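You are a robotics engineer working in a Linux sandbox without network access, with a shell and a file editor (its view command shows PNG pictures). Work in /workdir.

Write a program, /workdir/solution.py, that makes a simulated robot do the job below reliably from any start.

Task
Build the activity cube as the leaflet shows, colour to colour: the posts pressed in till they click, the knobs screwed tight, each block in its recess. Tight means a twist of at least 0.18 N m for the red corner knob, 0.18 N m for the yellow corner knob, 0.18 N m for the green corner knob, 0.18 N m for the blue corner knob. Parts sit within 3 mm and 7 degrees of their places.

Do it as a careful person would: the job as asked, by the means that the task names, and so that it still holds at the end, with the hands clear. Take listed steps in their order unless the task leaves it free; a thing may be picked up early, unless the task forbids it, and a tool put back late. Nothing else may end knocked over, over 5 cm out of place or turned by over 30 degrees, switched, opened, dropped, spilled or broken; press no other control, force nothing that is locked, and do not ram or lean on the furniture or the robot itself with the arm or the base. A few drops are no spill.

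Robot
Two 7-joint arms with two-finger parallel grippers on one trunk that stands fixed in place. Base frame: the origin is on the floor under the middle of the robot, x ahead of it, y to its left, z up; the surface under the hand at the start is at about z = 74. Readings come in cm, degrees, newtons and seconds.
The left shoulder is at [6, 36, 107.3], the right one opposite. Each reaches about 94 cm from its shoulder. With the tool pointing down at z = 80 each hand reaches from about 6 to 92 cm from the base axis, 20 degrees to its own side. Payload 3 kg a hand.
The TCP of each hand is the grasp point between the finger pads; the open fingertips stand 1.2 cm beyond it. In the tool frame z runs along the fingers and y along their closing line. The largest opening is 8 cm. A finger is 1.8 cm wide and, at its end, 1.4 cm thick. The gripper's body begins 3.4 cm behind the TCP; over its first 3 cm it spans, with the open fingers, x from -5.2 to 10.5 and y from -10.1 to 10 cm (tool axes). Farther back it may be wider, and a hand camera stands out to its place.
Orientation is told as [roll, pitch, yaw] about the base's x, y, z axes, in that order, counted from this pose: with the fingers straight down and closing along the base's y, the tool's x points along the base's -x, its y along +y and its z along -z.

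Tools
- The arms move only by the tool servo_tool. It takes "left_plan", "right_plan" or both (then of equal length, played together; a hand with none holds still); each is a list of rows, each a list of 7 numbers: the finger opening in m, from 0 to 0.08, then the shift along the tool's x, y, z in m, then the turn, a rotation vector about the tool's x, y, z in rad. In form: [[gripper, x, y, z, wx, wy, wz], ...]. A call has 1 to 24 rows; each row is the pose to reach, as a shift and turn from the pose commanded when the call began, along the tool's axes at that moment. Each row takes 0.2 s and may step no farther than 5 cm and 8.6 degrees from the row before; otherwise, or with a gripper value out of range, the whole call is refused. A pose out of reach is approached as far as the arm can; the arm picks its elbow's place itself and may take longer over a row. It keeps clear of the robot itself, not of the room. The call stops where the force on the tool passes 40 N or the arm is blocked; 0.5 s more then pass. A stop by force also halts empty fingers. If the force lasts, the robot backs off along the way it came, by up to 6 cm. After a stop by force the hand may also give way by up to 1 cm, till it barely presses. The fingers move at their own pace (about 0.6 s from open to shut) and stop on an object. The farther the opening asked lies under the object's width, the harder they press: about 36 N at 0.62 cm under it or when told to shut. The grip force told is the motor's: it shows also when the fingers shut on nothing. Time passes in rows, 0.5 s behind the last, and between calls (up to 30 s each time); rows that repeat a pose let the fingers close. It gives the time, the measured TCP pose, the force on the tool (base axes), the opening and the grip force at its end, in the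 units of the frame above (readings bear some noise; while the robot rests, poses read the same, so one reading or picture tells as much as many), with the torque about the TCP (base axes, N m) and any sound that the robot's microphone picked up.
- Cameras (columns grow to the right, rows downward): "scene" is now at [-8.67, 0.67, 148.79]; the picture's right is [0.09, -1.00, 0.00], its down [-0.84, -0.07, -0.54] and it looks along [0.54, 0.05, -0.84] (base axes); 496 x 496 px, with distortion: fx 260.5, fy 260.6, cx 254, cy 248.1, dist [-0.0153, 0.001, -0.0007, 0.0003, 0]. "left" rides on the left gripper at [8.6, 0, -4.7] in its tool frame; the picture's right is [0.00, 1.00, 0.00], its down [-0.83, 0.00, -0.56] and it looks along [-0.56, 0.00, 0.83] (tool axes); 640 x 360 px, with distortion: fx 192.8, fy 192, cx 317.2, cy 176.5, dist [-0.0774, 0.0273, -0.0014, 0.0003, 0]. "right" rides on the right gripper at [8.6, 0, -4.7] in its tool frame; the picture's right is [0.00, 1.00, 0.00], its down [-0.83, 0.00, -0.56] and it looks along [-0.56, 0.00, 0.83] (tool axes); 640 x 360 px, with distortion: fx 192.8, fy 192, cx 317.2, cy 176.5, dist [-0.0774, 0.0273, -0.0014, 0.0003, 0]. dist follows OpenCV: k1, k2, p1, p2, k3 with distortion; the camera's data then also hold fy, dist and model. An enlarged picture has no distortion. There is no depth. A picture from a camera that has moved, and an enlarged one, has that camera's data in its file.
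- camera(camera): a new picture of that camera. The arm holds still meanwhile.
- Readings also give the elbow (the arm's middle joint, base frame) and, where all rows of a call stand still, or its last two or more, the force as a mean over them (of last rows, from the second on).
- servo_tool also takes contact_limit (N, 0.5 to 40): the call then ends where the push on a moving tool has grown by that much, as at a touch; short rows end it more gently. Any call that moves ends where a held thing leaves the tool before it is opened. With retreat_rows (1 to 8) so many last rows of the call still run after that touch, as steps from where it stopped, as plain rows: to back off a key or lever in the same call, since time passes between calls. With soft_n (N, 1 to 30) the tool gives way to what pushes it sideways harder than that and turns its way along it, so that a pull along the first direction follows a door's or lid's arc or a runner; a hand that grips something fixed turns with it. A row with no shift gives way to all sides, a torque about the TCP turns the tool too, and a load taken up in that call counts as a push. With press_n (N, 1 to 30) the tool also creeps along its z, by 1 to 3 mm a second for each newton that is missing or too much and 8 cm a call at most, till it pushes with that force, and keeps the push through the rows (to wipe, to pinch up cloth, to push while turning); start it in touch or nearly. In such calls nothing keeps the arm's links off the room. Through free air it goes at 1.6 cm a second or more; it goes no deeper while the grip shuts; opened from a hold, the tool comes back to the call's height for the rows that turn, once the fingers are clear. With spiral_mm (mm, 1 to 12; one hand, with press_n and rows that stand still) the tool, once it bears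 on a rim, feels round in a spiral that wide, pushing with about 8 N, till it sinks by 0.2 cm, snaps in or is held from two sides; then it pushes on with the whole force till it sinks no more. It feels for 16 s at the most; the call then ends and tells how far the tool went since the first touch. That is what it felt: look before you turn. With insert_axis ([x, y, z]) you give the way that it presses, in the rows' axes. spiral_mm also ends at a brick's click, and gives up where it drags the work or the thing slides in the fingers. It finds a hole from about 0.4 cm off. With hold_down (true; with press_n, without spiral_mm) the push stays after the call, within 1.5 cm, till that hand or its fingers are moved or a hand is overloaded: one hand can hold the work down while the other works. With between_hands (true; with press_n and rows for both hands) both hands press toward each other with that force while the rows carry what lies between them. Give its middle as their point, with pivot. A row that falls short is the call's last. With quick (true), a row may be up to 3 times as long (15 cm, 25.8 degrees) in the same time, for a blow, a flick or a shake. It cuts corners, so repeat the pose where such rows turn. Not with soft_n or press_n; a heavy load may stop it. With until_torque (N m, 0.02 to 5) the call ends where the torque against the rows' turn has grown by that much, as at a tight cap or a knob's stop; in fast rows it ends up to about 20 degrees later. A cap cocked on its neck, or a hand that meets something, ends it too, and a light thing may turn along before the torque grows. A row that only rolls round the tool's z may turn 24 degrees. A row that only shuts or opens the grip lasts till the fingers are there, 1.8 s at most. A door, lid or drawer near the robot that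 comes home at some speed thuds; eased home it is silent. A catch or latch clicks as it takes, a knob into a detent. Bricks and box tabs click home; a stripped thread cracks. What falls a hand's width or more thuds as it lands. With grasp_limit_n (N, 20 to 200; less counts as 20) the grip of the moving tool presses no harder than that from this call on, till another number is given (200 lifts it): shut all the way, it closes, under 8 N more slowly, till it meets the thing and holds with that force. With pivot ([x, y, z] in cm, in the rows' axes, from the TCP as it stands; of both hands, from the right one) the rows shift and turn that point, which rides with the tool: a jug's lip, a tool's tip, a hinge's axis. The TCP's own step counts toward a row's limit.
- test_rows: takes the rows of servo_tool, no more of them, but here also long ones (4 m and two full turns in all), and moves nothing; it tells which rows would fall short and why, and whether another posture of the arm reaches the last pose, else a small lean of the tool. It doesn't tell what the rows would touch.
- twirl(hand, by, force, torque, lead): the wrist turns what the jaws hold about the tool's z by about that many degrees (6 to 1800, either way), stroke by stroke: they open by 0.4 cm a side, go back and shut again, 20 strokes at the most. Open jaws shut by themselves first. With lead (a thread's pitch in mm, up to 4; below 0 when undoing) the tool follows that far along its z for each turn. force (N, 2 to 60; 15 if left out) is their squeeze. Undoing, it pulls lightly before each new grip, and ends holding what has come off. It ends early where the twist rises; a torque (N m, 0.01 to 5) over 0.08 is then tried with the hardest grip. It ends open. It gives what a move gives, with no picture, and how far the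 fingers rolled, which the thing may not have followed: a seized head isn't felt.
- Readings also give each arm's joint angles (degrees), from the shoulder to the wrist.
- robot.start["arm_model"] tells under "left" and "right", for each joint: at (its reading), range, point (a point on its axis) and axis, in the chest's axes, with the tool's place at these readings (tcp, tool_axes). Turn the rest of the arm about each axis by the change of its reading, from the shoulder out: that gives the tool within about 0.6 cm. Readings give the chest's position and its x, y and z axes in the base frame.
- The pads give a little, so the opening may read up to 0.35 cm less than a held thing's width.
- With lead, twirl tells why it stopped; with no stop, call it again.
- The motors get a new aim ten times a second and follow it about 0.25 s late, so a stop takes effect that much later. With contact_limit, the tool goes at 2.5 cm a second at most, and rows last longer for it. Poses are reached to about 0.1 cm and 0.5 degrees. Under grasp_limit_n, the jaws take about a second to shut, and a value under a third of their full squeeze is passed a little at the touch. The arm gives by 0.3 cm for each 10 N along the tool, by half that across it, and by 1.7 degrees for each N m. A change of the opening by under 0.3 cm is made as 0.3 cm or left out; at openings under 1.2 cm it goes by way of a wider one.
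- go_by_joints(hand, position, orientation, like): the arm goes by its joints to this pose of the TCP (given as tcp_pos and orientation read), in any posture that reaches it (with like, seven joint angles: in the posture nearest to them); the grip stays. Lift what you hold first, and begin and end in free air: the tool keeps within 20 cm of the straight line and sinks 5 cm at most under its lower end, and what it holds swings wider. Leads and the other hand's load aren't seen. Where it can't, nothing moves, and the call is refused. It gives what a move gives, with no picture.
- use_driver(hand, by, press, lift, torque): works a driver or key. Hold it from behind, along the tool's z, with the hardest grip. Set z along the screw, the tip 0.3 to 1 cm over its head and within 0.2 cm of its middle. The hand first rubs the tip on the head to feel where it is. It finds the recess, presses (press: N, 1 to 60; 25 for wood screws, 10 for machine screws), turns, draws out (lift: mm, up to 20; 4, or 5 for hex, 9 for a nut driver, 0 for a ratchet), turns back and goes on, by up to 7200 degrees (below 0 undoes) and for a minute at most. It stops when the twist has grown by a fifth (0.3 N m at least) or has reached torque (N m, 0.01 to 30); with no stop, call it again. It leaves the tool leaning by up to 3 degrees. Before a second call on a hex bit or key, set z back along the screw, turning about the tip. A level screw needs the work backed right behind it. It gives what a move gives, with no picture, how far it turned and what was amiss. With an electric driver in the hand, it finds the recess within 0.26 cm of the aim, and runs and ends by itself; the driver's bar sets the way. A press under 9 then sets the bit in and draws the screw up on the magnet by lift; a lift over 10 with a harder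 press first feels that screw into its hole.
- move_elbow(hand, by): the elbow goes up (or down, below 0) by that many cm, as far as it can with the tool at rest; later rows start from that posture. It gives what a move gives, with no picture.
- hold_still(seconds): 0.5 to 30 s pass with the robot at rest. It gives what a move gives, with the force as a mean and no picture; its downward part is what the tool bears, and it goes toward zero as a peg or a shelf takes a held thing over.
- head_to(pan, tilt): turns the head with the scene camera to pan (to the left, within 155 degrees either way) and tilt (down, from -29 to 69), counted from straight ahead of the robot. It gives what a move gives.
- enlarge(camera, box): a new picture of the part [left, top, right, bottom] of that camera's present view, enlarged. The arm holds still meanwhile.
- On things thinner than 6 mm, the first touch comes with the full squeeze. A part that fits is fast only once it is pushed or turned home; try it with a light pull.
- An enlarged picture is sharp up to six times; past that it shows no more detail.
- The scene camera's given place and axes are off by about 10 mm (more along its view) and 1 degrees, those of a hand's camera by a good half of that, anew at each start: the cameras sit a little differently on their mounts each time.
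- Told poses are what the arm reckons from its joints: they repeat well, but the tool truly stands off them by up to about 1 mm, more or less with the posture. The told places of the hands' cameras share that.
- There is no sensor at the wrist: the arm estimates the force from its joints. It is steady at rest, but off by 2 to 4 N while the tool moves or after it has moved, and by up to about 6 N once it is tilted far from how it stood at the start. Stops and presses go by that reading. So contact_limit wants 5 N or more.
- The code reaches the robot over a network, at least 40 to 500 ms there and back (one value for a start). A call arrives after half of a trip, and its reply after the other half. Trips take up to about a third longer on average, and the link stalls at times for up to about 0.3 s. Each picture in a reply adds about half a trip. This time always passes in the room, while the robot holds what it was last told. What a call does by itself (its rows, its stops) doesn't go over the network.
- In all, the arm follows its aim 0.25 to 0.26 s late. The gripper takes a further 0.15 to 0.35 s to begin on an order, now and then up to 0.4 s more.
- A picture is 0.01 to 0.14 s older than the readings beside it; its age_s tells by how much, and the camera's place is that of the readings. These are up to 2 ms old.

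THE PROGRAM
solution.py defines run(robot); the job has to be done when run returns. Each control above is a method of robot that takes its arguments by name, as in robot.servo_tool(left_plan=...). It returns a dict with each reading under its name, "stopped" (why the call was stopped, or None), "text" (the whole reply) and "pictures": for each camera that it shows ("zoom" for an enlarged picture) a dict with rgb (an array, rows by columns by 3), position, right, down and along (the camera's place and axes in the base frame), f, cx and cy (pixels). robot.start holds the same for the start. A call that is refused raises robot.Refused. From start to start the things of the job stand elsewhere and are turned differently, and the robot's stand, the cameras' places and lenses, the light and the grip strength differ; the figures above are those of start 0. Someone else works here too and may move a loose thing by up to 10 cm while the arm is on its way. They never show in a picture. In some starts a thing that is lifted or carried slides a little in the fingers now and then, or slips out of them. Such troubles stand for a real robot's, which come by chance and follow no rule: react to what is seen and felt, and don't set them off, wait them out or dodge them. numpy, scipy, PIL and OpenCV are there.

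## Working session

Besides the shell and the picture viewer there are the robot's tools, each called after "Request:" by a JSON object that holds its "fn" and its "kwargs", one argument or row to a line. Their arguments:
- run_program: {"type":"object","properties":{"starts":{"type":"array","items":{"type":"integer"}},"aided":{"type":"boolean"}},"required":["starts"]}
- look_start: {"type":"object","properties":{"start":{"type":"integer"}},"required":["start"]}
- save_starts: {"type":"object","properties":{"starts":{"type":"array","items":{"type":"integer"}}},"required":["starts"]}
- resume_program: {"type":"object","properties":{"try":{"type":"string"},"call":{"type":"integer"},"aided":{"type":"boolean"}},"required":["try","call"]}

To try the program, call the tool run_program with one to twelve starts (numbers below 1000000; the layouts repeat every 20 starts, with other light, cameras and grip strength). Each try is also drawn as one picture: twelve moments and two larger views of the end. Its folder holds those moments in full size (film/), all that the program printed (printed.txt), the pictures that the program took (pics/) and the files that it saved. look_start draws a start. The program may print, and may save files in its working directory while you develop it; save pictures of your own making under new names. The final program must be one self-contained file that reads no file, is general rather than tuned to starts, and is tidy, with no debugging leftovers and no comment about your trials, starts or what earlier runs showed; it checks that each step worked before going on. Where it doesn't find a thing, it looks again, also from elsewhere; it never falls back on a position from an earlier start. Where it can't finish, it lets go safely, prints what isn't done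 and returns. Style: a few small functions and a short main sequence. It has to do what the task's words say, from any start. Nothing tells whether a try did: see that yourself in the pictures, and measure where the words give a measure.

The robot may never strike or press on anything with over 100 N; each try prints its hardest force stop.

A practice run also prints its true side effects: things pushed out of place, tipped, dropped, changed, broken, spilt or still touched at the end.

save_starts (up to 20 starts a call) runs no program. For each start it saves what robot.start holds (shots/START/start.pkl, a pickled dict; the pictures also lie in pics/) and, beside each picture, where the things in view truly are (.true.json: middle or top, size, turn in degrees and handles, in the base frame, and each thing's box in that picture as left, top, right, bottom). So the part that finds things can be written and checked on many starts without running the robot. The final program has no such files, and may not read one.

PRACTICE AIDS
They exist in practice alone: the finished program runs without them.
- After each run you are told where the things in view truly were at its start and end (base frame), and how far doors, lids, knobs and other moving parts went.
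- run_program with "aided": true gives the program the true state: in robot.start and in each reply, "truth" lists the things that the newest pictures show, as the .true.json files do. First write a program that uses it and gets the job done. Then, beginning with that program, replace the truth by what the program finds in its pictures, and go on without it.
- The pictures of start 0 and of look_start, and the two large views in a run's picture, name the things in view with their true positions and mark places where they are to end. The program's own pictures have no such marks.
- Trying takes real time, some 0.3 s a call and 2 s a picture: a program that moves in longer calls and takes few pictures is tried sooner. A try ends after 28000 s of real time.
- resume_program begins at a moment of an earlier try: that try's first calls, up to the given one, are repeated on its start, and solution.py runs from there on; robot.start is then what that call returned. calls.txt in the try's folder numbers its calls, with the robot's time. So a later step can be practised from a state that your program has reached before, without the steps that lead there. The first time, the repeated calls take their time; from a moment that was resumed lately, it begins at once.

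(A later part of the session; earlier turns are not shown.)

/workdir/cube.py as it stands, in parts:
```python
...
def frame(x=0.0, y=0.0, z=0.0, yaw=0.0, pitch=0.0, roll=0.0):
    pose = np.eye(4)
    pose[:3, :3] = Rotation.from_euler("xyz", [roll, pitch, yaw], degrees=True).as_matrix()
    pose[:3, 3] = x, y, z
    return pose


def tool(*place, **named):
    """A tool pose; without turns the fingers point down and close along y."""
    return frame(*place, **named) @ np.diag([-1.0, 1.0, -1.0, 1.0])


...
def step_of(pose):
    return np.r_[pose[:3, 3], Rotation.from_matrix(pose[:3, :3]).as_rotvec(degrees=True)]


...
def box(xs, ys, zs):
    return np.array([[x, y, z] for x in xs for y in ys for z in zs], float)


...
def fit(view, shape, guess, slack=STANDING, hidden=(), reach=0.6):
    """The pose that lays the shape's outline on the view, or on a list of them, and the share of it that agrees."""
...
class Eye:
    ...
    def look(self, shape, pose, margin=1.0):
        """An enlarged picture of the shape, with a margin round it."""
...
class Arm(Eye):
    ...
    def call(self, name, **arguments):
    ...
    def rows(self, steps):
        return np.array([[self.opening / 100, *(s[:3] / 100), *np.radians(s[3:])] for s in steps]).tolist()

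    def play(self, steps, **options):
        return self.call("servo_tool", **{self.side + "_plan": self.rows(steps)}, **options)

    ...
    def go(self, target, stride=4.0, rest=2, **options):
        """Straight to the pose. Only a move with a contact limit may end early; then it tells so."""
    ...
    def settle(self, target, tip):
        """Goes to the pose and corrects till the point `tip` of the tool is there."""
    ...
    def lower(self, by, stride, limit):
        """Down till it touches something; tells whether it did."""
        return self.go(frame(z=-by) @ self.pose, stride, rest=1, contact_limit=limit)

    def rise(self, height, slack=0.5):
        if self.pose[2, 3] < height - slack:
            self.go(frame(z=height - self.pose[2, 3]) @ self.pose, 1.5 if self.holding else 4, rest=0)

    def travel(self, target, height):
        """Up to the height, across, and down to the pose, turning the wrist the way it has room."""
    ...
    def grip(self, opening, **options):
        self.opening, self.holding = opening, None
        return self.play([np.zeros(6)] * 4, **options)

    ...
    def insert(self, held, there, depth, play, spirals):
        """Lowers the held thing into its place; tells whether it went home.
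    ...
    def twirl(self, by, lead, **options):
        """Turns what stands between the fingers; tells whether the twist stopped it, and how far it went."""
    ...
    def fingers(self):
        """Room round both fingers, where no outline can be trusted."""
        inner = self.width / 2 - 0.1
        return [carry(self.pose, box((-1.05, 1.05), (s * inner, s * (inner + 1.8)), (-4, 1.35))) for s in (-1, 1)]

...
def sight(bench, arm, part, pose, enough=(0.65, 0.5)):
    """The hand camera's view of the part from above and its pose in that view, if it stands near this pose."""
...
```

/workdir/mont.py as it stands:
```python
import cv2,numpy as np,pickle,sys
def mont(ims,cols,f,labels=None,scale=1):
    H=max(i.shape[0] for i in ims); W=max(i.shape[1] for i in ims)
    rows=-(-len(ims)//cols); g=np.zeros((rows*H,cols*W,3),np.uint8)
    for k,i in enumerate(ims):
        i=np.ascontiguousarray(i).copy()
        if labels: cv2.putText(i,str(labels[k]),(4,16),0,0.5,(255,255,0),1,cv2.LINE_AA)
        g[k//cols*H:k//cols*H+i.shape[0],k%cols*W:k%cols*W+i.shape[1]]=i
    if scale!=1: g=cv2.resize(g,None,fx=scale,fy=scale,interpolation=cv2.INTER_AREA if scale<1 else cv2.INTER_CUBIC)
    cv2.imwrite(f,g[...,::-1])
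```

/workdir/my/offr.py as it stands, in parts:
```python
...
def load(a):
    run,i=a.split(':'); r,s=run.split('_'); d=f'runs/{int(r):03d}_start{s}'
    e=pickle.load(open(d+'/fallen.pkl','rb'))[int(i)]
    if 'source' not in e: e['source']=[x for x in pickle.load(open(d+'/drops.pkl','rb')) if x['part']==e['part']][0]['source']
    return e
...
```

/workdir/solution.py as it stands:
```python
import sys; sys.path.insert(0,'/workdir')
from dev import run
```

```bash
cd /workdir && sed -n '/ 624 !! Setback/,/ 699 !! Setback/p' runs/039_start90/log.txt | grep -v ' 0.0$' | cut -c1-200 | head -70; cat show.py
```

```text
 624 !! Setback: the fingers find no room beside it
 626   r servo  [61.54, -36.19, 84.76] [0.1, 0.2, 136.9] F [0.1, -2.2, -0.4] w 5.61  
 626 =  blue knob call 383
 627   r servo  [61.56, -36.13, 100.03] [0.1, 0.3, 136.9] F [1.1, -2.1, 0.3] w 5.61  
 632   r servo  [42.01, -45.03, 105.03] [0.2, 0.0, 0.1] F [1.2, -0.8, 0.5] w 5.61  
 633 . r go_by {'position': [42, -45, 105], 'orientation': [0, 0, 0], 'like': [-14, -30, 0, 152, 0, 58, -14]} [42.01, -45.04, 105.01] [0.2, 0.0, 0.1] F [1.0, -1.2, 0.5] w 5.61  
 633   fit likeliest 131 [ 61.31 -36.46  74.4    0.31] d [ 0.12 -0.05  0.    0.    0.    7.81] 1.0
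 633    likeliest Head [ 61.31 -36.46   0.31]
 637   r servo  [61.35, -36.42, 91.91] [-0.1, 0.3, 90.5] F [0.2, -2.2, 1.2] w 4.19  
 639   r servo  [61.23, -36.54, 84.86] [0.2, -0.3, 90.3] F [0.9, -1.2, -0.1] w 4.19  
 639   fit sight 132 [ 61.49 -36.21  74.4   89.18] d [ 0.05  0.02  0.    0.    0.   -1.13] 0.83
 640   r servo  [61.5, -36.24, 84.88] [0.2, 0.3, 88.8] F [0.1, -1.6, 0.3] w 4.19  
 641   r servo  [61.53, -36.17, 78.76] [-0.4, -0.3, 89.4] F [0.3, -1.5, 0.3] w 4.19  
 641   fit reach_for 133 [ 61.52 -36.26  74.4   88.67] d [-0.05 -0.03  0.    0.    0.   -0.52] 0.73
 641    lift -0.11
 643   r servo  [61.56, -36.28, 78.3] [0.1, 0.3, 88.4] F [0.9, -2.0, 0.3] w 4.19  
 645   r servo  [61.54, -36.28, 78.3] [0.1, 0.3, 88.4] F [1.1, -2.0, 0.3] w 4.19  
 646 . r servo {'contact_limit': 10} [61.53, -36.21, 77.62] [0.0, 0.3, 88.4] F [1.1, -1.7, 0.9] w 4.19 stopped in row 5 (right hand): TOUCH 
 647   r servo  [61.46, -36.23, 84.78] [0.1, 0.2, 88.4] F [1.1, -2.3, 0.0] w 4.19  
 649   r servo  [61.47, -36.13, 84.84] [0.0, -0.2, 134.9] F [-0.4, -1.2, -0.5] w 4.19  
 651   r servo  [61.54, -36.34, 78.74] [-0.3, 0.1, 133.6] F [0.1, -0.7, -0.6] w 4.19  
 651   fit reach_for 134 [ 61.6  -36.24  74.4  134.03] d [-0.09 -0.06  0.    0.    0.   -0.16] 0.92
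 651    lift -0.14
 652   r servo  [61.55, -36.19, 78.3] [0.1, -0.3, 134.1] F [0.1, -0.9, -0.7] w 4.19  
 654   r servo  [61.64, -36.19, 78.33] [0.1, -0.3, 134.1] F [0.4, -0.5, -0.7] w 4.19  
 655   r servo  [61.65, -36.3, 78.33] [0.1, -0.3, 134.1] F [0.2, -0.4, -0.8] w 4.19  
 656   r servo  [61.55, -36.18, 78.32] [0.1, -0.3, 134.1] F [0.3, -0.9, -0.5] w 4.19  
 658 . r servo {'contact_limit': 10} [61.61, -36.17, 77.24] [0.0, 0.4, 134.2] F [1.5, -0.7, -0.9] w 4.19 stopped in row 6 (right hand): TOUCH 
 659   r servo  [61.65, -36.25, 84.78] [0.0, 0.5, 134.1] F [0.3, -1.8, -1.1] w 4.19  
 663   r servo  [61.45, -36.2, 84.8] [0.4, 0.3, 44.0] F [1.2, -2.3, 0.2] w 4.19  
 664   r servo  [61.49, -36.23, 78.75] [-0.2, -0.2, 44.6] F [0.0, -1.3, 0.2] w 4.19  
 664   fit reach_for 135 [ 61.6  -36.24  74.4   45.2 ] d [ 0.06 -0.1   0.    0.    0.    1.02] 0.97
 664    lift 0.13
 666   r servo  [61.62, -36.24, 78.4] [0.2, 0.1, 45.1] F [-0.3, -1.8, 0.1] w 4.19  
 667 . r servo {'contact_limit': 10} [61.66, -36.24, 77.62] [-0.1, 0.0, 45.0] F [0.9, -2.4, 1.3] w 4.19 stopped in row 5 (right hand): TOUCH 
 669   r servo  [61.63, -36.26, 84.8] [-0.1, 0.0, 45.0] F [1.7, -2.2, 0.1] w 4.19  
 673   r servo  [61.49, -36.21, 84.81] [0.1, 0.1, 179.5] F [0.8, -2.1, -0.6] w 4.19  
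 674   r servo  [61.5, -36.14, 78.83] [-0.4, -0.1, 178.9] F [1.2, -1.7, -0.6] w 4.19  
 674   fit reach_for 136 [ 61.68 -36.16  74.4  178.97] d [-0.19 -0.05  0.    0.    0.   -0.21] 0.92
 674    lift -0.15
 676   r servo  [61.65, -36.19, 78.26] [0.1, -0.1, 178.8] F [1.0, -2.0, 0.3] w 4.19  
 677   r servo  [61.65, -36.19, 78.27] [0.1, -0.1, 178.8] F [1.0, -1.9, 0.2] w 4.19  
 678   r servo  [61.76, -36.2, 78.38] [0.1, -0.1, 178.8] F [1.0, -1.6, 0.2] w 4.19  
 680   r servo  [61.65, -36.19, 78.26] [0.1, -0.1, 178.8] F [1.5, -1.7, 0.3] w 4.19  
 682 . r servo {'contact_limit': 10} [61.71, -36.15, 77.22] [-0.2, 0.1, 178.8] F [0.6, -1.6, 0.6] w 4.19 stopped in row 6 (right hand): TOUCH 
 683   r servo  [61.65, -36.1, 84.84] [-0.1, 0.1, 178.8] F [0.2, -1.8, 0.1] w 4.19  
 687   r servo  [61.68, -36.08, 84.84] [0.0, 0.4, 50.2] F [0.6, -1.8, -0.1] w 4.19  
 689   r servo  [61.49, -36.22, 84.85] [0.1, -0.3, -1.0] F [1.2, -2.2, -1.4] w 4.19  
 690   r servo  [61.49, -36.23, 78.76] [0.1, 0.1, -0.3] F [0.7, -2.2, 0.1] w 4.19  
 690   fit reach_for 137 [ 61.59 -36.15  74.4   -0.43] d [0.1  0.07 0.   0.   0.   0.39] 0.93
 690    lift 0.04
 692   r servo  [61.6, -36.1, 78.36] [0.1, 0.1, -0.3] F [0.3, -2.1, 0.4] w 4.19  
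 693   r servo  [61.62, -36.21, 78.34] [0.1, 0.1, -0.3] F [0.4, -2.1, 0.2] w 4.19  
 695   r servo  [61.6, -36.1, 78.25] [0.1, 0.1, -0.3] F [0.5, -2.3, 0.0] w 4.19  
 696   r servo  [61.55, -36.17, 78.31] [0.1, 0.1, -0.8] F [0.2, -2.5, 0.1] w 4.19  
 698 . r servo {'contact_limit': 10} [61.61, -36.19, 77.23] [0.0, -0.2, -0.4] F [0.7, -2.5, 0.8] w 4.19 stopped in row 6 (right hand): TOUCH 
 699   r servo  [61.62, -36.15, 84.89] [-0.1, -0.3, -0.4] F [0.2, -2.1, -0.2] w 4.19  
 699 !! Setback: the fingers find no room beside it
"""python show.py RUN[_START] idx idx ... -> my/a.png"""
import sys,glob,pickle,cv2,numpy as np
sys.path.insert(0,'/workdir')
import cube as C, dev
from mont import mont
def folder(run):
    a=str(run).split('_'); return glob.glob(f'/workdir/runs/{int(a[0]):03d}_start'+(a[1] if len(a)>1 else '*'))[0]
def load(run): return pickle.load(open(folder(run)+'/seen.pkl','rb'))
def draw(view,shape,pose,hidden=()):
    im=view.rgb.clip(0,255).astype(np.uint8).copy(); m=C.trace(view,shape,pose,.12,hidden)
    if len(m)==0: return im
    at=view.project(C.carry(pose,m[:,:3]))[0]; e=np.abs(C.misfit(view,m,pose)); close=.03+view.project(pose[:3,3])[1]/view.f
    for a,k,x in zip(at,m,e): cv2.circle(im,tuple(np.int32(a*8)),8,(255,255,255) if k[7] and x<close else ((0,255,255) if k[7] else (0,0,0)),-1,cv2.LINE_AA,3)
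    return im
if __name__=='__main__':
    S=load(sys.argv[1]); I=[int(a) for a in sys.argv[2:]]
    ims=[draw(dev.unpack(S[i]['view']),S[i]['shape'],S[i]['pose'],S[i]['hidden']) for i in I]
    mont(ims,2 if len(I) in(2,4) else 3,'/workdir/my/a.png',[f"{i} {S[i]['who']} {S[i]['part']} {S[i]['share']:.2f}" for i in I],scale=1 if len(I)<5 else .75)
```

```bash
cd /workdir && tail -25 runs/039_start83/calls.txt | cut -c1-300; ls runs/039_start83/pics | tail -5; ls runs/039_start83/film
```

```text
379 571.3 s servo_tool
380 632.7 s twirl
381 634.1 s servo_tool
382 636.3 s servo_tool
383 699.5 s twirl
384 700.9 s servo_tool
385 703.1 s servo_tool
386 786.7 s twirl
387 788.1 s servo_tool
388 790.5 s servo_tool
389 802.5 s twirl
390 803.9 s servo_tool
391 805.3 s servo_tool
392 806.7 s servo_tool
393 807.9 s servo_tool
394 809.5 s servo_tool
395 810.3 s servo_tool
396 812.1 s servo_tool
397 812.9 s servo_tool
398 814.5 s servo_tool
399 815.4 s servo_tool
400 816.8 s servo_tool
401 817.5 s servo_tool
402 818.9 s servo_tool
403 819.7 s servo_tool
410_zoom.png
418_zoom.json
418_zoom.png
419_zoom.json
419_zoom.png
00_0s.png
01_22s.png
02_59s.png
03_85s.png
04_126s.png
05_158s.png
06_219s.png
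07_272s.png
08_384s.png
09_476s.png
10_700s.png
11_820s.png
```

```bash
cd /workdir && python show.py 39_90 108 132 133 136
```

```text
(no output)
```

View /workdir/my/a.png

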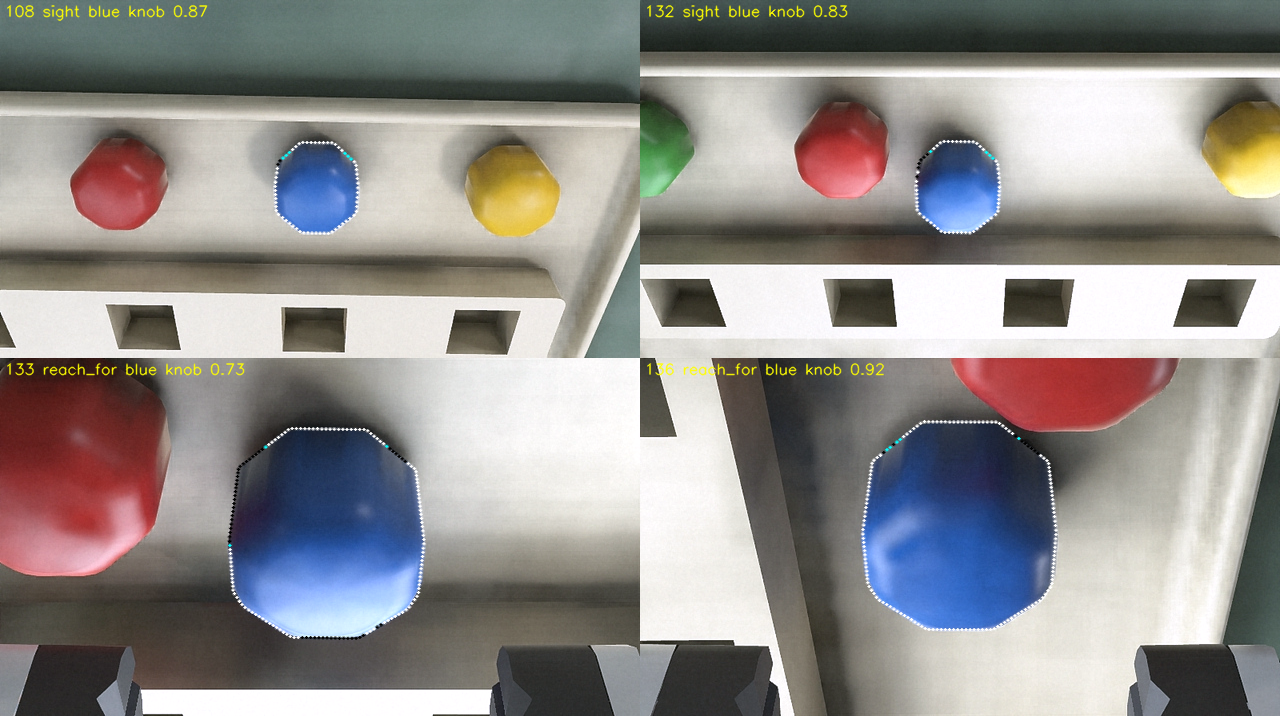

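```bash
cd /workdir && for s in 85 88 89 93; do echo "=== $s"; k=yellow; [ $s = 93 ] && k=blue; sed -n "/=  $k knob call/,\$p" runs/039_start$s/log.txt | grep -E "fit sight|TOUCH|!!|lift|= " | grep -v ' 0.0$' | sed 's/stopped in row.*//; s/servo {.contact_limit.: 10}//' | cut -c1-130 | head -24; done
```

```text
=== 85
1096 =  yellow knob call 461
1109   fit sight 609 [ 48.56 -26.75  74.4   91.1 ] d [ 0.11 -0.08  0.    0.    0.    0.22] 0.64
1109   fit sight 610 [ 48.56 -26.75  74.4   91.06] d [ 0.11 -0.08  0.    0.    0.    0.18] 0.64
1109   fit sight 611 [ 48.56 -26.75  74.4   90.97] d [ 0.13 -0.05  0.    0.    0.   13.59] 0.64
1109   fit sight 612 [ 48.56 -26.75  74.4   91.22] d [  0.1   -0.1    0.     0.     0.   -13.16] 0.63
1109   fit sight 614 [ 48.5  -26.82  74.4   62.93] d [  2.05   0.15   0.     0.     0.   -27.95] 0.56
1113   fit sight 621 [ 48.55 -26.74  74.4   90.98] d [ 0.02  0.01  0.    0.    0.   -0.11] 0.67
1113   fit sight 622 [ 48.55 -26.73  74.4   90.85] d [ 0.02  0.01  0.    0.    0.   -0.25] 0.67
1113   fit sight 623 [ 48.55 -26.73  74.4   90.76] d [ 0.02  0.02  0.    0.    0.   13.17] 0.68
1113   fit sight 624 [ 48.54 -26.74  74.4   91.16] d [  0.02   0.01   0.     0.     0.   -13.44] 0.64
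1113   fit sight 626 [ 48.5  -26.78  74.4   55.92] d [  1.89   0.59   0.     0.     0.   -12.68] 0.51
1115    lift -0.07
1120 . r  [48.5, -26.77, 76.62] [0.3, 0.1, 126.3] F [-0.6, 1.0, 1.2] w 4.04 
1126    lift 0.01
1129 . r  [48.55, -26.68, 76.63] [0.1, 0.2, 45.0] F [-1.5, 0.5, 0.3] w 4.3 
1135    lift -0.14
1139 . r  [48.77, -26.68, 76.64] [0.1, -0.1, 134.4] F [0.5, 0.4, -0.6] w 4.3 
1146    lift 0.04
1149 . r  [48.59, -26.72, 76.63] [-0.1, -0.1, 0.4] F [-0.7, 0.8, -0.8] w 4.3 
1158    lift -0.08
1162 . r  [48.67, -26.73, 76.63] [0.5, 0.0, -179.3] F [-0.4, 0.2, 1.3] w 4.3 
1163 !! Setback: the fingers find no room beside it
1165 =  yellow knob call 508
1181   fit sight 653 [ 48.65 -26.74  74.4   90.95] d [0.11 0.14 0.   0.   0.   0.96] 0.66
=== 88
1184 =  yellow knob call 430
1201   fit sight 186 [ 51.93 -30.59  74.4   90.48] d [ 0.07 -0.07  0.    0.    0.    0.13] 0.68
1201   fit sight 187 [ 51.93 -30.59  74.4   90.58] d [ 0.07 -0.07  0.    0.    0.    0.23] 0.68
1201   fit sight 188 [ 51.93 -30.59  74.4   90.29] d [ 0.08 -0.05  0.    0.    0.   13.44] 0.68
1201   fit sight 189 [ 51.93 -30.59  74.4   90.53] d [  0.05  -0.08   0.     0.     0.   -13.32] 0.68
1201   fit sight 191 [ 51.93 -30.59  74.4   90.61] d [2.07 0.12 0.   0.   0.   0.27] 0.67
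1205    lift -0.1
1213 . r  [51.99, -30.64, 76.59] [0.1, 0.3, 123.1] F [-0.2, 0.6, 0.7] w 4.29 
1219    lift 0.02
1224 . r  [51.98, -30.7, 76.61] [0.0, 0.3, 36.7] F [0.4, 0.2, 1.4] w 4.29 
1231    lift -0.06
1236 . r  [51.96, -30.68, 76.62] [0.2, 0.1, 151.3] F [0.7, 0.2, 0.1] w 4.29 
1244    lift -0.04
1249 . r  [51.88, -30.57, 76.64] [-0.2, 0.1, 0.2] F [-0.3, 0.1, 1.1] w 4.29 
1259    lift -0.05
1264 . r  [51.94, -30.5, 76.59] [0.3, 0.0, -179.1] F [-1.0, 0.8, 1.8] w 4.29 
1266 !! Setback: the fingers find no room beside it
1268 =  yellow knob call 474
1289   fit sight 218 [ 51.94 -30.58  74.4   91.16] d [ 0.07 -0.07  0.    0.    0.    1.31] 0.63
1289   fit sight 219 [ 51.93 -30.58  74.4   91.6 ] d [ 0.07 -0.07  0.    0.    0.    1.75] 0.6
1289   fit sight 220 [ 51.94 -30.58  74.4   90.47] d [ 0.08 -0.06  0.    0.    0.   14.12] 0.65
1289   fit sight 221 [ 51.93 -30.58  74.4   91.45] d [  0.05  -0.09   0.     0.     0.   -11.9 ] 0.63
1289   fit sight 223 [ 51.93 -30.58  74.4   91.71] d [2.07 0.13 0.   0.   0.   1.86] 0.6
1289   fit sight 227 [ 51.94 -30.58  74.4   90.12] d [-1.84 -0.63  0.    0.    0.   22.78] 0.64
=== 89
1057 =  yellow knob call 424
1071   fit sight 132 [ 55.82 -33.81  74.4   91.72] d [-0.05  0.08  0.    0.    0.    0.32] 0.68
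1071   fit sight 133 [ 55.82 -33.81  74.4   91.6 ] d [-0.05  0.08  0.    0.    0.    0.2 ] 0.68
1071   fit sight 134 [ 55.82 -33.81  74.4   90.26] d [-0.07  0.06  0.    0.    0.   12.37] 0.67
1071   fit sight 135 [ 55.82 -33.8   74.4   92.81] d [ -0.03   0.09   0.     0.     0.   -12.08] 0.7
1071   fit sight 137 [ 55.84 -33.81  74.4   88.97] d [ 1.86  0.57  0.    0.    0.   20.08] 0.64
1071   fit sight 139 [ 55.83 -34.73  74.4   87.94] d [1.04 0.01 0.   0.   0.   5.55] 0.22
1074 !! Setback: it is no longer where it was
1077 =  yellow knob call 440
1091   fit sight 161 [ 64.45 -32.29  74.4   88.83] d [0.   0.02 0.   0.   0.   2.43] 0.63
1091   fit sight 162 [ 64.45 -32.29  74.4   88.9 ] d [0.   0.02 0.   0.   0.   2.5 ] 0.64
1091   fit sight 163 [ 64.46 -32.28  74.4   86.38] d [ 0.01  0.01  0.    0.    0.   13.48] 0.61
1091   fit sight 164 [ 64.44 -32.26  74.4   90.16] d [ 0.04  0.02  0.    0.    0.   -9.74] 0.65
1091   fit sight 165 [ 63.83 -33.69  74.4   33.35] d [  0.35   0.65   0.     0.     0.   -30.55] 0.12
1091   fit sight 166 [ 64.47 -33.06  74.4   49.94] d [  1.2    0.36   0.     0.     0.   -13.96] 0.17
1091   fit sight 167 [ 64.29 -33.44  74.4   55.  ] d [0.68 0.53 0.   0.   0.   4.59] 0.22
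1091   fit sight 168 [ 63.79 -33.66  74.4   70.48] d [ 0.52  0.61  0.    0.    0.   -6.92] 0.14
1096   fit sight 173 [ 64.46 -32.23  74.4   88.89] d [ 0.03 -0.02  0.    0.    0.   -1.27] 0.63
1096   fit sight 174 [ 64.46 -32.23  74.4   88.79] d [ 0.03 -0.02  0.    0.    0.   -1.37] 0.61
1096   fit sight 175 [ 64.46 -32.23  74.4   88.79] d [ 0.04 -0.01  0.    0.    0.   12.13] 0.6
1096   fit sight 176 [ 64.45 -32.23  74.4   91.89] d [  0.03  -0.01   0.     0.     0.   -11.77] 0.73
1096   fit sight 177 [ 63.81 -33.55  74.4   60.13] d [ 0.49  0.67  0.    0.    0.   -7.53] 0.18
1096   fit sight 178 [ 64.52 -32.43  74.4   70.4 ] d [1.8  0.43 0.   0.   0.   2.74] 0.42
1096   fit sight 179 [ 63.99 -33.45  74.4   42.24] d [  0.51   0.68   0.     0.     0.   -11.92] 0.17
=== 93
 785 =  blue knob call 416
 798   fit sight 1454 [ 58.41 -30.46  74.4   90.76] d [-0.06  0.07  0.    0.    0.   -0.35] 0.9
 801    lift 2.34
 811 !! Setback: the fingers did not close on it
 813 =  blue knob call 435
 826   fit sight 1459 [ 61.1  -29.02  74.4   88.43] d [-0.05  0.    0.    0.    0.   -2.71] 0.93
 829    lift -0.04
 833 . r  [61.12, -29.01, 77.58] [-0.4, 0.1, 87.8] F [-1.4, -0.8, 2.2] w 4.19 
 838    lift -0.07
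 846 . r  [61.15, -28.99, 77.21] [0.1, -0.1, 133.5] F [-1.2, -0.3, 1.5] w 4.19 
 852    lift 0.02
 859 . r  [61.2, -29.0, 77.58] [-0.2, -0.1, 43.8] F [0.2, -0.4, 2.2] w 4.19 
 866    lift -0.07
 874 . r  [61.3, -28.95, 77.22] [0.1, 0.2, 178.3] F [0.2, -1.6, 2.4] w 4.19 
 883    lift -0.02
 886 . r  [61.08, -28.98, 77.21] [0.0, 0.0, -1.5] F [-0.8, 0.1, 1.2] w 4.19 
 887 !! Setback: the fingers find no room beside it
 889 =  blue knob call 486
 901   fit sight 1466 [ 61.24 -28.96  74.4   88.2 ] d [-0.07  0.05  0.    0.    0.    1.  ] 0.85
 903    lift -0.03
 907 . r  [61.32, -29.0, 77.59] [-0.4, -0.2, 87.1] F [-0.4, 0.0, 1.5] w 4.19 
 912    lift -0.08
 915 . r  [61.4, -28.88, 77.2] [-0.2, 0.3, 133.3] F [0.2, -0.4, 1.4] w 4.19 
 921    lift 0.02
```

```bash
cd /workdir && sed -n "/=  yellow knob call 461/,\$p" runs/039_start85/log.txt | grep -E "fit reach_for" | head -12 | cut -c1-130;  sed -n "/=  yellow knob call 430/,\$p" runs/039_start88/log.txt | grep -E "fit reach_for" | head -12 | cut -c1-130; sed -n "/=  blue knob call/,/811 !!/p" runs/039_start93/log.txt | tail -16 | cut -c1-170
```

```text
1115   fit reach_for 633 [ 48.56 -26.77  74.4   81.75] d [-0.03 -0.01  0.    0.    0.   -9.02] 0.55
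1115   fit reach_for 634 [ 48.56 -26.77  74.4   81.86] d [  0.2   -0.02   0.     0.     0.   -14.89] 0.55
1115   fit reach_for 635 [ 48.56 -26.77  74.4   81.8 ] d [  0.2   -0.02   0.     0.     0.   -14.95] 0.55
1115   fit reach_for 636 [ 48.56 -26.77  74.4   81.78] d [ 0.2   0.01  0.    0.    0.   -5.96] 0.55
1115   fit reach_for 637 [ 48.56 -26.77  74.4  126.29] d [ 0.19 -0.05  0.    0.    0.   20.54] 0.55
1115   fit reach_for 638 [ 49.2  -28.51  74.4   98.99] d [0.3  0.33 0.   0.   0.   2.24] 0.12
1115   fit reach_for 639 [ 48.62 -27.34  74.4  100.17] d [1.53 0.77 0.   0.   0.   3.43] 0.25
1115   fit reach_for 640 [ 49.2  -28.54  74.4   98.32] d [ 0.21  0.37  0.    0.    0.   10.58] 0.09
1115   fit reach_for 641 [ 49.21 -28.42  74.4  102.27] d [ 0.43  0.24  0.    0.    0.   -3.48] 0.09
1115   fit reach_for 642 [ 48.49 -26.45  74.4   97.35] d [-1.5   0.06  0.    0.    0.   15.6 ] 0.26
1115   fit reach_for 643 [ 48.55 -26.75  74.4   90.61] d [-1.79 -0.04  0.    0.    0.    8.87] 0.55
1115   fit reach_for 644 [ 48.55 -26.4   74.4   81.24] d [-1.43 -0.22  0.    0.    0.    8.49] 0.22
1205   fit reach_for 198 [ 51.95 -30.64  74.4   78.76] d [ -0.04  -0.02   0.     0.     0.   -11.71] 0.54
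1205   fit reach_for 199 [ 51.95 -30.63  74.4   79.19] d [  0.4   -0.03   0.     0.     0.   -14.58] 0.54
1205   fit reach_for 200 [ 51.95 -30.66  74.4   84.5 ] d [ 0.38 -0.02  0.    0.    0.   -9.26] 0.44
1205   fit reach_for 201 [ 51.95 -30.64  74.4   78.87] d [ 0.4   0.04  0.    0.    0.   -5.9 ] 0.54
1205   fit reach_for 202 [ 51.95 -30.64  74.4  123.27] d [ 0.39 -0.09  0.    0.    0.   20.5 ] 0.54
1205   fit reach_for 203 [ 51.88 -30.55  74.4  100.45] d [-1.49  0.37  0.    0.    0.    6.68] 0.38
1205   fit reach_for 204 [ 51.96 -30.78  74.4   70.11] d [ -1.72   0.31   0.     0.     0.   -23.66] 0.42
1205   fit reach_for 205 [ 51.92 -30.31  74.4   90.14] d [-1.29  0.11  0.    0.    0.    5.37] 0.33
1205   fit reach_for 206 [ 51.87 -30.39  74.4  100.9 ] d [-1.26  0.57  0.    0.    0.   -1.86] 0.29
1205   fit reach_for 207 [ 50.15 -30.04  74.4   63.76] d [-0.  0.  0.  0.  0.  0.] 0.0
1205   fit reach_for 208 [ 50.15 -30.04  74.4   63.76] d [-0.  0.  0.  0.  0.  0.] 0.0
1205   fit reach_for 209 [ 50.15 -30.04  74.4   54.76] d [ 0. -0.  0.  0.  0.  0.] 0.0
1090 . r servo {'contact_limit': 10} [61.72, -28.69, 77.22] [0.0, -0.1, 178.9] F [0.1, 0.2, 1.1] w 4.19 stopped in row 6 (right hand): TOUCH 
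1091   r servo  [61.7, -28.74, 84.7] [0.1, 0.3, 178.8] F [0.2, -1.1, -1.0] w 4.19  
1095   r servo  [61.71, -28.76, 84.79] [0.2, 0.0, 49.5] F [-0.2, -0.3, -0.2] w 4.19  
1098   r servo  [61.64, -28.79, 84.7] [0.0, 0.1, -1.5] F [0.0, -0.3, 1.2] w 4.19  
1099   r servo  [61.53, -28.88, 78.77] [-0.1, 0.1, -1.2] F [-0.2, -0.2, 0.1] w 4.19  
1099   fit reach_for 1485 [ 61.7  -28.81  74.4   -1.16] d [0.08 0.04 0.   0.   0.   0.54] 1.0
1099    lift 0.04
1101   r servo  [61.72, -28.8, 78.37] [0.0, 0.1, -1.2] F [-1.1, -1.2, 0.6] w 4.19  
1103 . r servo {'contact_limit': 10} [61.81, -28.75, 77.22] [0.0, -0.3, -1.2] F [-0.1, -0.6, 1.3] w 4.19 stopped in row 6 (right hand): TOUCH 
1104   r servo  [61.76, -28.86, 84.76] [-0.1, -0.4, -1.2] F [-0.6, -0.9, -0.5] w 4.19  
1104 !! Setback: the fingers find no room beside it
1106   r servo  [61.78, -28.86, 84.75] [-0.1, -0.4, -1.2] F [-1.2, -0.8, -0.1] w 5.61  
1106 !! Stopped, as the fingers find no room beside it. Not done: blue knob, green knob, yellow knob, red knob, yellow block, green block, blue block, red block
1107   r servo  [61.81, -28.88, 99.97] [-0.1, -0.4, -1.2] F [0.3, -0.9, -0.5] w 5.61  
1110   r servo  [41.94, -44.93, 105.07] [0.1, 0.2, -0.1] F [0.5, 0.1, 1.1] w 5.61  
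1111 . r go_by {'position': [42, -45, 105], 'orientation': [0, 0, 0], 'like': [-14, -30, 0, 152, 0, 58, -14]} [42.03, -45.02, 105.07] [0.1, 0.2, -0.1] F [-0.6, -0.3, 0.4]
```

```bash
cd /workdir && python show.py 39_85 621 637 && cp my/a.png my/b.png && python show.py 39_88 186 202 && python -c "
import cv2,numpy as np
a,b=cv2.imread('my/a.png'),cv2.imread('my/b.png'); cv2.imwrite('my/a.png',np.vstack([b,a]))"; sed -n "/ 785 =  blue knob call/,/811 !!/p" runs/039_start93/log.txt | grep -v ' 0.0$'| cut -c1-170 | tail -14; sed -n "/ 171 !!/,/ 520 /p" runs/039_start93/log.txt | grep -E '^ *[0-9]+ (=|!)' | cut -c1-170
```

```text
 796   r servo  [58.02, -30.04, 91.97] [-0.1, 0.1, 91.3] F [-0.6, -1.3, 0.8] w 4.19  
 798   r servo  [58.09, -29.99, 84.78] [0.2, 0.0, 91.1] F [-0.8, -0.2, 0.2] w 4.19  
 798   fit sight 1454 [ 58.41 -30.46  74.4   90.76] d [-0.06  0.07  0.    0.    0.   -0.35] 0.9
 799   r servo  [58.39, -30.43, 84.77] [-0.2, 0.0, 90.6] F [-0.4, 0.5, -0.3] w 4.19  
 801   r servo  [58.39, -30.48, 78.83] [0.1, 0.0, 90.6] F [0.6, -1.4, 0.4] w 4.19  
 801   fit reach_for 1456 [ 61.09 -29.03  74.4   91.21] d [ -0.16  -0.66   0.     0.     0.   -14.56] 0.89
 801    lift 2.34
 803   r servo  [60.26, -32.69, 80.64] [0.1, 0.0, 91.1] F [0.0, 0.2, -0.1] w 4.19  
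 804   r servo  [60.25, -32.68, 80.63] [0.1, 0.0, 91.1] F [0.1, 0.2, -0.1] w 4.19  
 805   r servo  [60.15, -32.69, 80.62] [0.1, 0.0, 91.1] F [0.5, 0.3, 0.2] w 4.19  
 807   r servo  [60.2, -32.72, 80.64] [0.1, 0.0, 91.1] F [-0.3, 0.0, 1.0] w 4.19  
 809 . r servo {'contact_limit': 10} [60.27, -32.75, 78.14] [0.1, 0.0, 91.6] F [-0.5, -1.4, 0.7] w 4.19  
 811   r servo  [60.27, -32.75, 78.13] [0.1, 0.0, 91.6] F [-0.4, -1.4, 0.7] w 0.0  
 811 !! Setback: the fingers did not close on it
 171 !! Setback: it slipped out of the fingers
```

View /workdir/my/a.png

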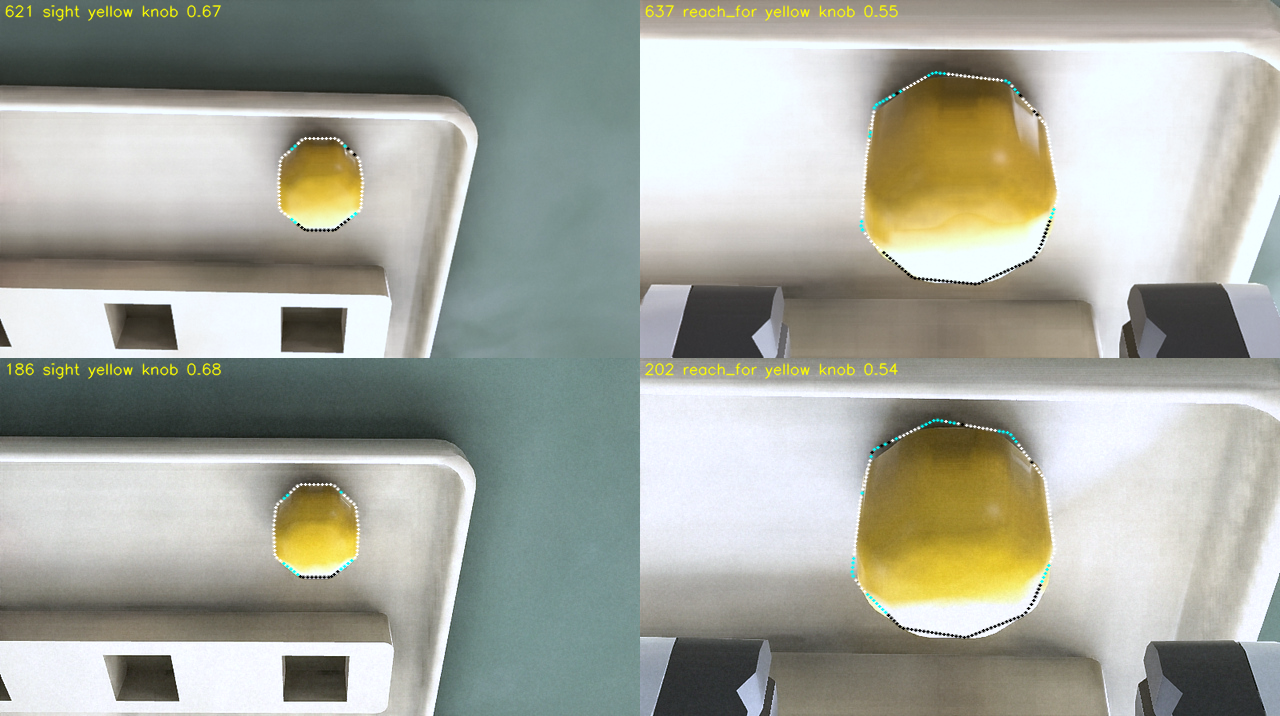

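```bash
cd /workdir
python - <<'E'
import pickle
for s in (83,90,93,89):
    print(s,[(k,st['call'],st['part']) for k,st in enumerate(pickle.load(open(f'runs/039_start{s}/states.pkl','rb'))) if 'knob' in st['part']])
E
cat > exp.py <<'E'
import sys; sys.path.insert(0,'/workdir')
import numpy as np, pickle, dev, cube as C
def run(robot):
    def main(robot):
        st=pickle.load(open('/workdir/runs/039_start83/states.pkl','rb'))[10]
        b=pickle.loads(st['bench'])
        for o in (b.left,b.right,b.head): o.robot=robot
        a=b.right
        def show(t): print(t,a.reply['right_tcp_pos'],a.reply['right_orientation'],a.reply['right_joint angles'],a.reply['right_elbow'],a.reply['stopped'])
        a.play([np.zeros(6)]); show('start')
        print([ (j['range']) for j in b.left.robot.start['arm_model']['right']['joints']] if 'arm_model' in robot.start else '')
        a.rise(100); show('up')
        step=C.step_of(C.inv(a.pose)@C.tool(42,-45,105))
        print(robot.test_rows(right_plan=a.rows([step])))
        try: a.go(C.tool(42,-45,105))
        except C.Setback as e: print(e)
        show('go'); print(a.reply['text'][-600:])
        a.call("go_by_joints", hand='right', position=[42,-45,105], orientation=[0, 0, 0], like=[-14, -30, 0, 152, 0, 58, -14]); show('joints')
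    dev.run(robot,main)
E
printf "import sys; sys.path.insert(0,'/workdir')\nfrom exp import run\n" > solution.py; python -c "
import pickle;s=pickle.load(open('shots/0/start.pkl','rb'));m=s['arm_model']['right'];print(type(m), m.keys() if isinstance(m,dict) else ''); print(str(m)[:900])"
```

```text
83 [(9, 353, 'blue knob'), (10, 391, 'green knob'), (11, 394, 'green knob'), (12, 396, 'green knob'), (13, 398, 'green knob'), (14, 400, 'green knob')]
90 [(9, 336, 'blue knob'), (10, 383, 'blue knob'), (11, 434, 'blue knob'), (12, 490, 'blue knob'), (13, 534, 'blue knob')]
93 [(9, 416, 'blue knob'), (10, 435, 'blue knob'), (11, 486, 'blue knob'), (12, 536, 'blue knob'), (13, 585, 'blue knob')]
89 [(9, 352, 'blue knob'), (10, 388, 'green knob'), (11, 424, 'yellow knob'), (12, 440, 'yellow knob'), (13, 494, 'yellow knob'), (14, 547, 'yellow knob'), (15, 599, 'yellow knob')]
<class 'dict'> dict_keys(['at', 'range', 'point', 'axis', 'slides', 'tcp', 'tool_axes'])
{'at': [5.28, 6.84, 1.6, 121.5, -0.19, 51.58, 6.99], 'range': [[-164.0, 164.0], [-99.0, 99.0], [-164.0, 164.0], [6.0, 174.0], [-164.0, 164.0], [-33.0, 179.0], [-209.0, 119.0]], 'point': [[6.0, -36.0, 0.0], [6.0, -36.0, 0.0], [9.75, -35.65, 31.38], [17.88, -34.67, 30.39], [52.86, -30.4, 13.05], [52.86, -30.4, 13.05], [61.61, -29.33, 2.36]], 'axis': [[0.0, 0.0, 1.0], [-0.092, 0.9958, 0.0], [0.1186, 0.011, 0.9929], [-0.1195, 0.9928, 0.0033], [0.7785, 0.0958, -0.6203], [-0.1215, 0.9926, 0.0007], [0.0015, 0.0009, -1.0]], 'slides': [False, False, False, False, False, False, False], 'tcp': [61.62, -29.32, -7.64], 'tool_axes': [[-1.0, 0.0002, -0.0015], [0.0002, 1.0, 0.0009], [0.0015, 0.0009, -1.0]]}
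```

```bash
cd /workdir && sed -i '/arm_model/d' exp.py
```

```text
(no output)
```

Request:
{"fn": "resume_program", "kwargs": {
  "try": "runs/039_start83",
  "call": 391
}}

```text
start 83: the program ran to its end; ended at 814 s after 5 calls; force stops 0; side effects: none; picture: runs/040_start83/film.png
truly, at the start (base frame, cm): cube base middle [62.2, 3.9, 75.0], turned -91.0 degrees; orange sun panel middle [64.6, -21.3, 78.6], turned -90.0 degrees; purple star panel middle [52.2, -21.3, 78.6], turned -90.0 degrees; teal raindrop panel middle [70.8, -21.3, 78.6], turned -90.0 degrees; pink heart panel middle [58.4, -21.3, 78.6], turned -90.0 degrees; cube lid middle [64.8, 30.1, 76.4], turned -90.0 degrees; red round block middle [50.8, 27.3, 75.9], turned -90.0 degrees; blue square block middle [50.9, 38.9, 75.9], turned -90.0 degrees; green triangle block middle [50.6, 33.5, 75.9], turned -60.0 degrees; yellow hexagon block middle [50.8, 21.5, 75.9], turned -90.0 degrees; red corner post middle [58.4, -31.8, 80.4], turned -90.0 degrees; red corner knob middle [64.6, -37.6, 75.4], turned -135.0 degrees; yellow corner post middle [70.8, -31.8, 80.4], turned -90.0 degrees; yellow corner knob middle [52.2, -37.6, 75.4], turned -135.0 degrees; green corner post middle [52.2, -31.8, 80.4], turned -90.0 degrees; green corner knob middle [70.8, -37.6, 75.4], turned -135.0 degrees
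truly, at the end (base frame, cm): cube base middle [61.1, 4.0, 75.0], turned -91.0 degrees; orange sun panel middle [54.3, 4.2, 80.2], turned -91.0 degrees; purple star panel middle [61.0, -2.7, 80.2], turned 179.0 degrees; teal raindrop panel middle [67.9, 3.8, 80.2], turned -91.0 degrees; pink heart panel middle [61.3, 10.8, 80.2], turned 179.0 degrees; cube lid middle [61.1, 4.0, 86.5], turned -92.0 degrees; red round block middle [50.8, 27.3, 75.9], turned -90.0 degrees; blue square block middle [50.9, 38.9, 75.9], turned -90.0 degrees; green triangle block middle [50.6, 33.5, 75.9], turned -60.0 degrees; yellow hexagon block middle [50.8, 21.5, 75.9], turned -90.0 degrees; red corner post middle [54.4, 10.9, 80.9], turned -91.0 degrees; red corner knob middle [64.6, -37.6, 75.4], turned -135.0 degrees; yellow corner post middle [54.1, -2.7, 80.9], turned -92.0 degrees; yellow corner knob middle [52.2, -37.6, 75.4], turned -135.0 degrees; green corner post middle [67.7, -2.9, 80.9], turned -91.0 degrees; green corner knob middle [70.8, -37.6, 75.4], turned -135.0 degrees
start [68.02, 10.67, 87.41] [0.1, -0.1, -97.5] [9.2, 69.8, 55.0, 57.9, -53.1, 74.3, -207.2] [35.8, -24.29, 113.81] None
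up [68.01, 10.6, 99.97] [0.0, -0.1, -97.5] [9.5, 66.4, 66.6, 49.8, -57.3, 88.9, -208.5] [34.58, -23.61, 116.99] None
{'stopped': None, 'text': 'right hand would fall short: row 1 (row 1: joint 7 at its end (1 is at the shoulder); short by 53.2 cm and 86.0 degrees; another posture of the arm reaches the last pose)', 'right hand would fall short': 'row 1 (row 1: joint 7 at its end (1 is at the shoulder); short by 53.2 cm and 86.0 degrees; another posture of the arm reaches the last pose)', 'pictures': {}}
the place is out of reach
go [65.01, 4.09, 100.58] [0.2, 0.0, -86.0] [-11.1, 86.3, 104.5, 76.1, -90.0, 104.8, -208.6] [38.3, -34.18, 111.39] None
t_orientation: [0.2, 0.0, -86.0]
right_contact_force: [0.2, -0.7, -2.9]
right_torque: [0.12, 0.19, 0.03]
right_width: 4.08
right_gripper_force: 0.0
right_joint angles: [-11.1, 86.3, 104.5, 76.1, -90.0, 104.8, -208.6]
right_elbow: [38.3, -34.18, 111.39]
right hand out of reach, approached as far as the arm can: row 2 (row 2: joint 7 at its end (1 is at the shoulder); short by 0.5 cm and 1.0 degrees)
right joints allow a turn about the tool's z of: [320.0, 0.0]
chest position: [-0.0, -0.01, 107.29]
chest axes: [[1.0, -0.0003, 0.0], [0.0003, 1.0, 0.0], [0.0, 0.0, 1.0]]
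head pan, tilt: [0.1, 50.0]
joints [41.97, -45.0, 105.04] [0.2, 0.1, 0.1] [-14.0, -30.1, 0.0, 151.6, 0.1, 58.7, -14.2] [-2.5, -33.9, 138.81] None
cpu 0
```

```bash
cd /workdir && python -c "
import pickle;s=pickle.load(open('shots/0/start.pkl','rb'));print(s['arm_model']['left']['range'])"
cat > exp.py <<'E'
import sys; sys.path.insert(0,'/workdir')
import numpy as np, pickle, dev, cube as C, cv2
from cube import frame,tool
def run(robot):
    def main(robot):
        st=pickle.load(open('/workdir/runs/039_start90/states.pkl','rb'))[10]
        b=pickle.loads(st['bench'])
        for o in (b.left,b.right,b.head): o.robot=robot
        a=b.right; part=[p for p in C.PARTS if p.name=='blue knob'][0]
        def show(t): print(t,a.reply['right_tcp_pos'],a.reply['right_orientation'],a.reply['right_contact_force'],a.width,a.reply['right_gripper_force'],(a.reply['stopped'] or '')[:60])
        def pic(n): cv2.imwrite(n+'.png',np.uint8(a.look([(None,C.box((-4,4),(-4,4),(0,)))],a.pose).rgb.clip(0,255))[...,::-1])
        a.play([np.zeros(6)])
        a.rise(85)
        view,pose=C.sight(b,a,part,frame(61.5,-36.2,74.4))
        print(C.step_of(pose))
        a.opening=3.3
        for yaw in (0,):
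            a.travel(tool(*pose[:2,3],79,yaw),80)
            pose=C.fit(a.look(part.shape,pose),part.shape,pose,hidden=a.fingers())[0]
            a.settle(tool(*pose[:2,3],78.3,yaw),(0,0,0))
            a.go(tool(*pose[:2,3],75.8,yaw),0.3,rest=1,contact_limit=8); show('down')
            a.play([np.zeros(6)]*3); show('rest'); pic('p0')
            a.grip(0); show('shut'); pic('p1')
            a.go(frame(z=0.5)@a.pose,0.3); show('up'); pic('p2')
            a.go(frame(x=-3)@a.pose,0.5); show('aside'); pic('p3')
            a.go(frame(z=10)@a.pose,1.5); show('high')
            a.go(frame(x=-15)@a.pose); a.go(frame(x=15)@a.pose); show('carried')
            a.lower(11,0.3,8); show('down')
            a.grip(4); a.rise(85)
            view,pose=C.sight(b,a,part,frame(*a.pose[:2,3],74.4)); print(C.step_of(pose))
    dev.run(robot,main)
E
```

```text
[[-164.0, 164.0], [-99.0, 99.0], [-164.0, 164.0], [6.0, 174.0], [-164.0, 164.0], [-33.0, 179.0], [-209.0, 119.0]]
```

Request:
{"fn": "resume_program", "kwargs": {
  "try": "runs/039_start90",
  "call": 383
}}

```text
start 90: the program ran to its end; ended at 675 s after 30 calls; force stops 1, the hardest at 44 N; side effects: none; picture: runs/041_start90/film.png
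truly, at the start (base frame, cm): cube base middle [62.5, 0.7, 75.0], turned -90.0 degrees; orange sun panel middle [64.5, -21.3, 78.6], turned -90.0 degrees; purple star panel middle [52.1, -21.3, 78.6], turned -90.0 degrees; teal raindrop panel middle [70.7, -21.3, 78.6], turned -90.0 degrees; pink heart panel middle [58.3, -21.3, 78.6], turned -90.0 degrees; cube lid middle [65.0, 27.2, 76.4], turned -90.0 degrees; red round block middle [51.1, 24.3, 75.9], turned -90.0 degrees; blue square block middle [51.1, 35.9, 75.9], turned -90.0 degrees; green triangle block middle [50.9, 30.6, 75.9], turned -60.0 degrees; yellow hexagon block middle [51.1, 18.5, 75.9], turned -90.0 degrees; red corner post middle [58.3, -31.8, 80.4], turned -90.0 degrees; red corner knob middle [64.5, -37.6, 75.4], turned -135.0 degrees; yellow corner post middle [70.7, -31.8, 80.4], turned -90.0 degrees; yellow corner knob middle [52.1, -37.6, 75.4], turned -135.0 degrees; green corner post middle [52.1, -31.8, 80.4], turned -90.0 degrees; green corner knob middle [70.7, -37.6, 75.4], turned -135.0 degrees
truly, at the end (base frame, cm): cube base middle [62.5, 0.7, 75.0], turned -90.0 degrees; orange sun panel middle [55.8, 0.6, 80.2], turned -90.0 degrees; purple star panel middle [62.5, -6.1, 80.2], turned -180.0 degrees; teal raindrop panel middle [69.4, 0.7, 80.2], turned -90.0 degrees; pink heart panel middle [62.6, 7.5, 80.2], turned -180.0 degrees; cube lid middle [62.5, 0.7, 86.5], turned -90.0 degrees; red round block middle [51.1, 24.3, 75.9], turned -90.0 degrees; blue square block middle [51.1, 35.9, 75.9], turned -90.0 degrees; green triangle block middle [50.9, 30.6, 75.9], turned -60.0 degrees; yellow hexagon block middle [51.1, 18.5, 75.9], turned -90.0 degrees; red corner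 post middle [55.7, 7.5, 80.9], turned -90.0 degrees; red corner knob middle [64.8, -36.7, 75.4], turned -136.0 degrees; yellow corner post middle [55.7, -6.1, 80.9], turned -90.0 degrees; yellow corner knob middle [52.4, -36.6, 75.4], turned -136.0 degrees; green corner post middle [69.3, -6.1, 80.9], turned -90.0 degrees; green corner knob middle [71.0, -36.8, 75.4], turned -136.0 degrees
[ 61.5  -36.22  74.4    0.     0.    89.22]
down [61.38, -36.12, 77.23] [0.0, -0.2, 0.1] [0.8, -1.2, 0.4] 3.29 0.1 stopped in row 6 (right hand): the force on the tool changed
rest [61.39, -36.14, 77.24] [-0.1, -0.2, 0.0] [0.4, -0.9, 0.9] 3.29 0.3 
shut [61.45, -36.11, 77.64] [0.0, -0.3, 0.0] [0.2, -0.6, 5.8] 0.0 28.4 stopped in row 1 (right hand): the force on the tool passed 
up [61.38, -36.13, 77.96] [-0.1, -0.2, 0.0] [1.1, -1.0, -0.7] 0.0 29.1 
aside [58.44, -36.12, 78.02] [-0.1, -0.3, 0.0] [1.0, -2.0, 0.4] 0.0 28.9 
high [58.38, -36.15, 87.99] [-0.1, -0.2, 0.0] [-0.1, -2.1, 0.4] 0.0 28.7 
carried [58.42, -36.11, 88.01] [-0.1, -0.2, 0.0] [-0.7, -0.6, 1.0] 0.0 28.7 
down [58.46, -36.13, 77.0] [-0.1, -0.2, 0.0] [0.1, -1.1, 1.8] 0.0 29.0 
[ 61.64 -35.11  74.4    0.     0.    43.14]
cpu 1
```

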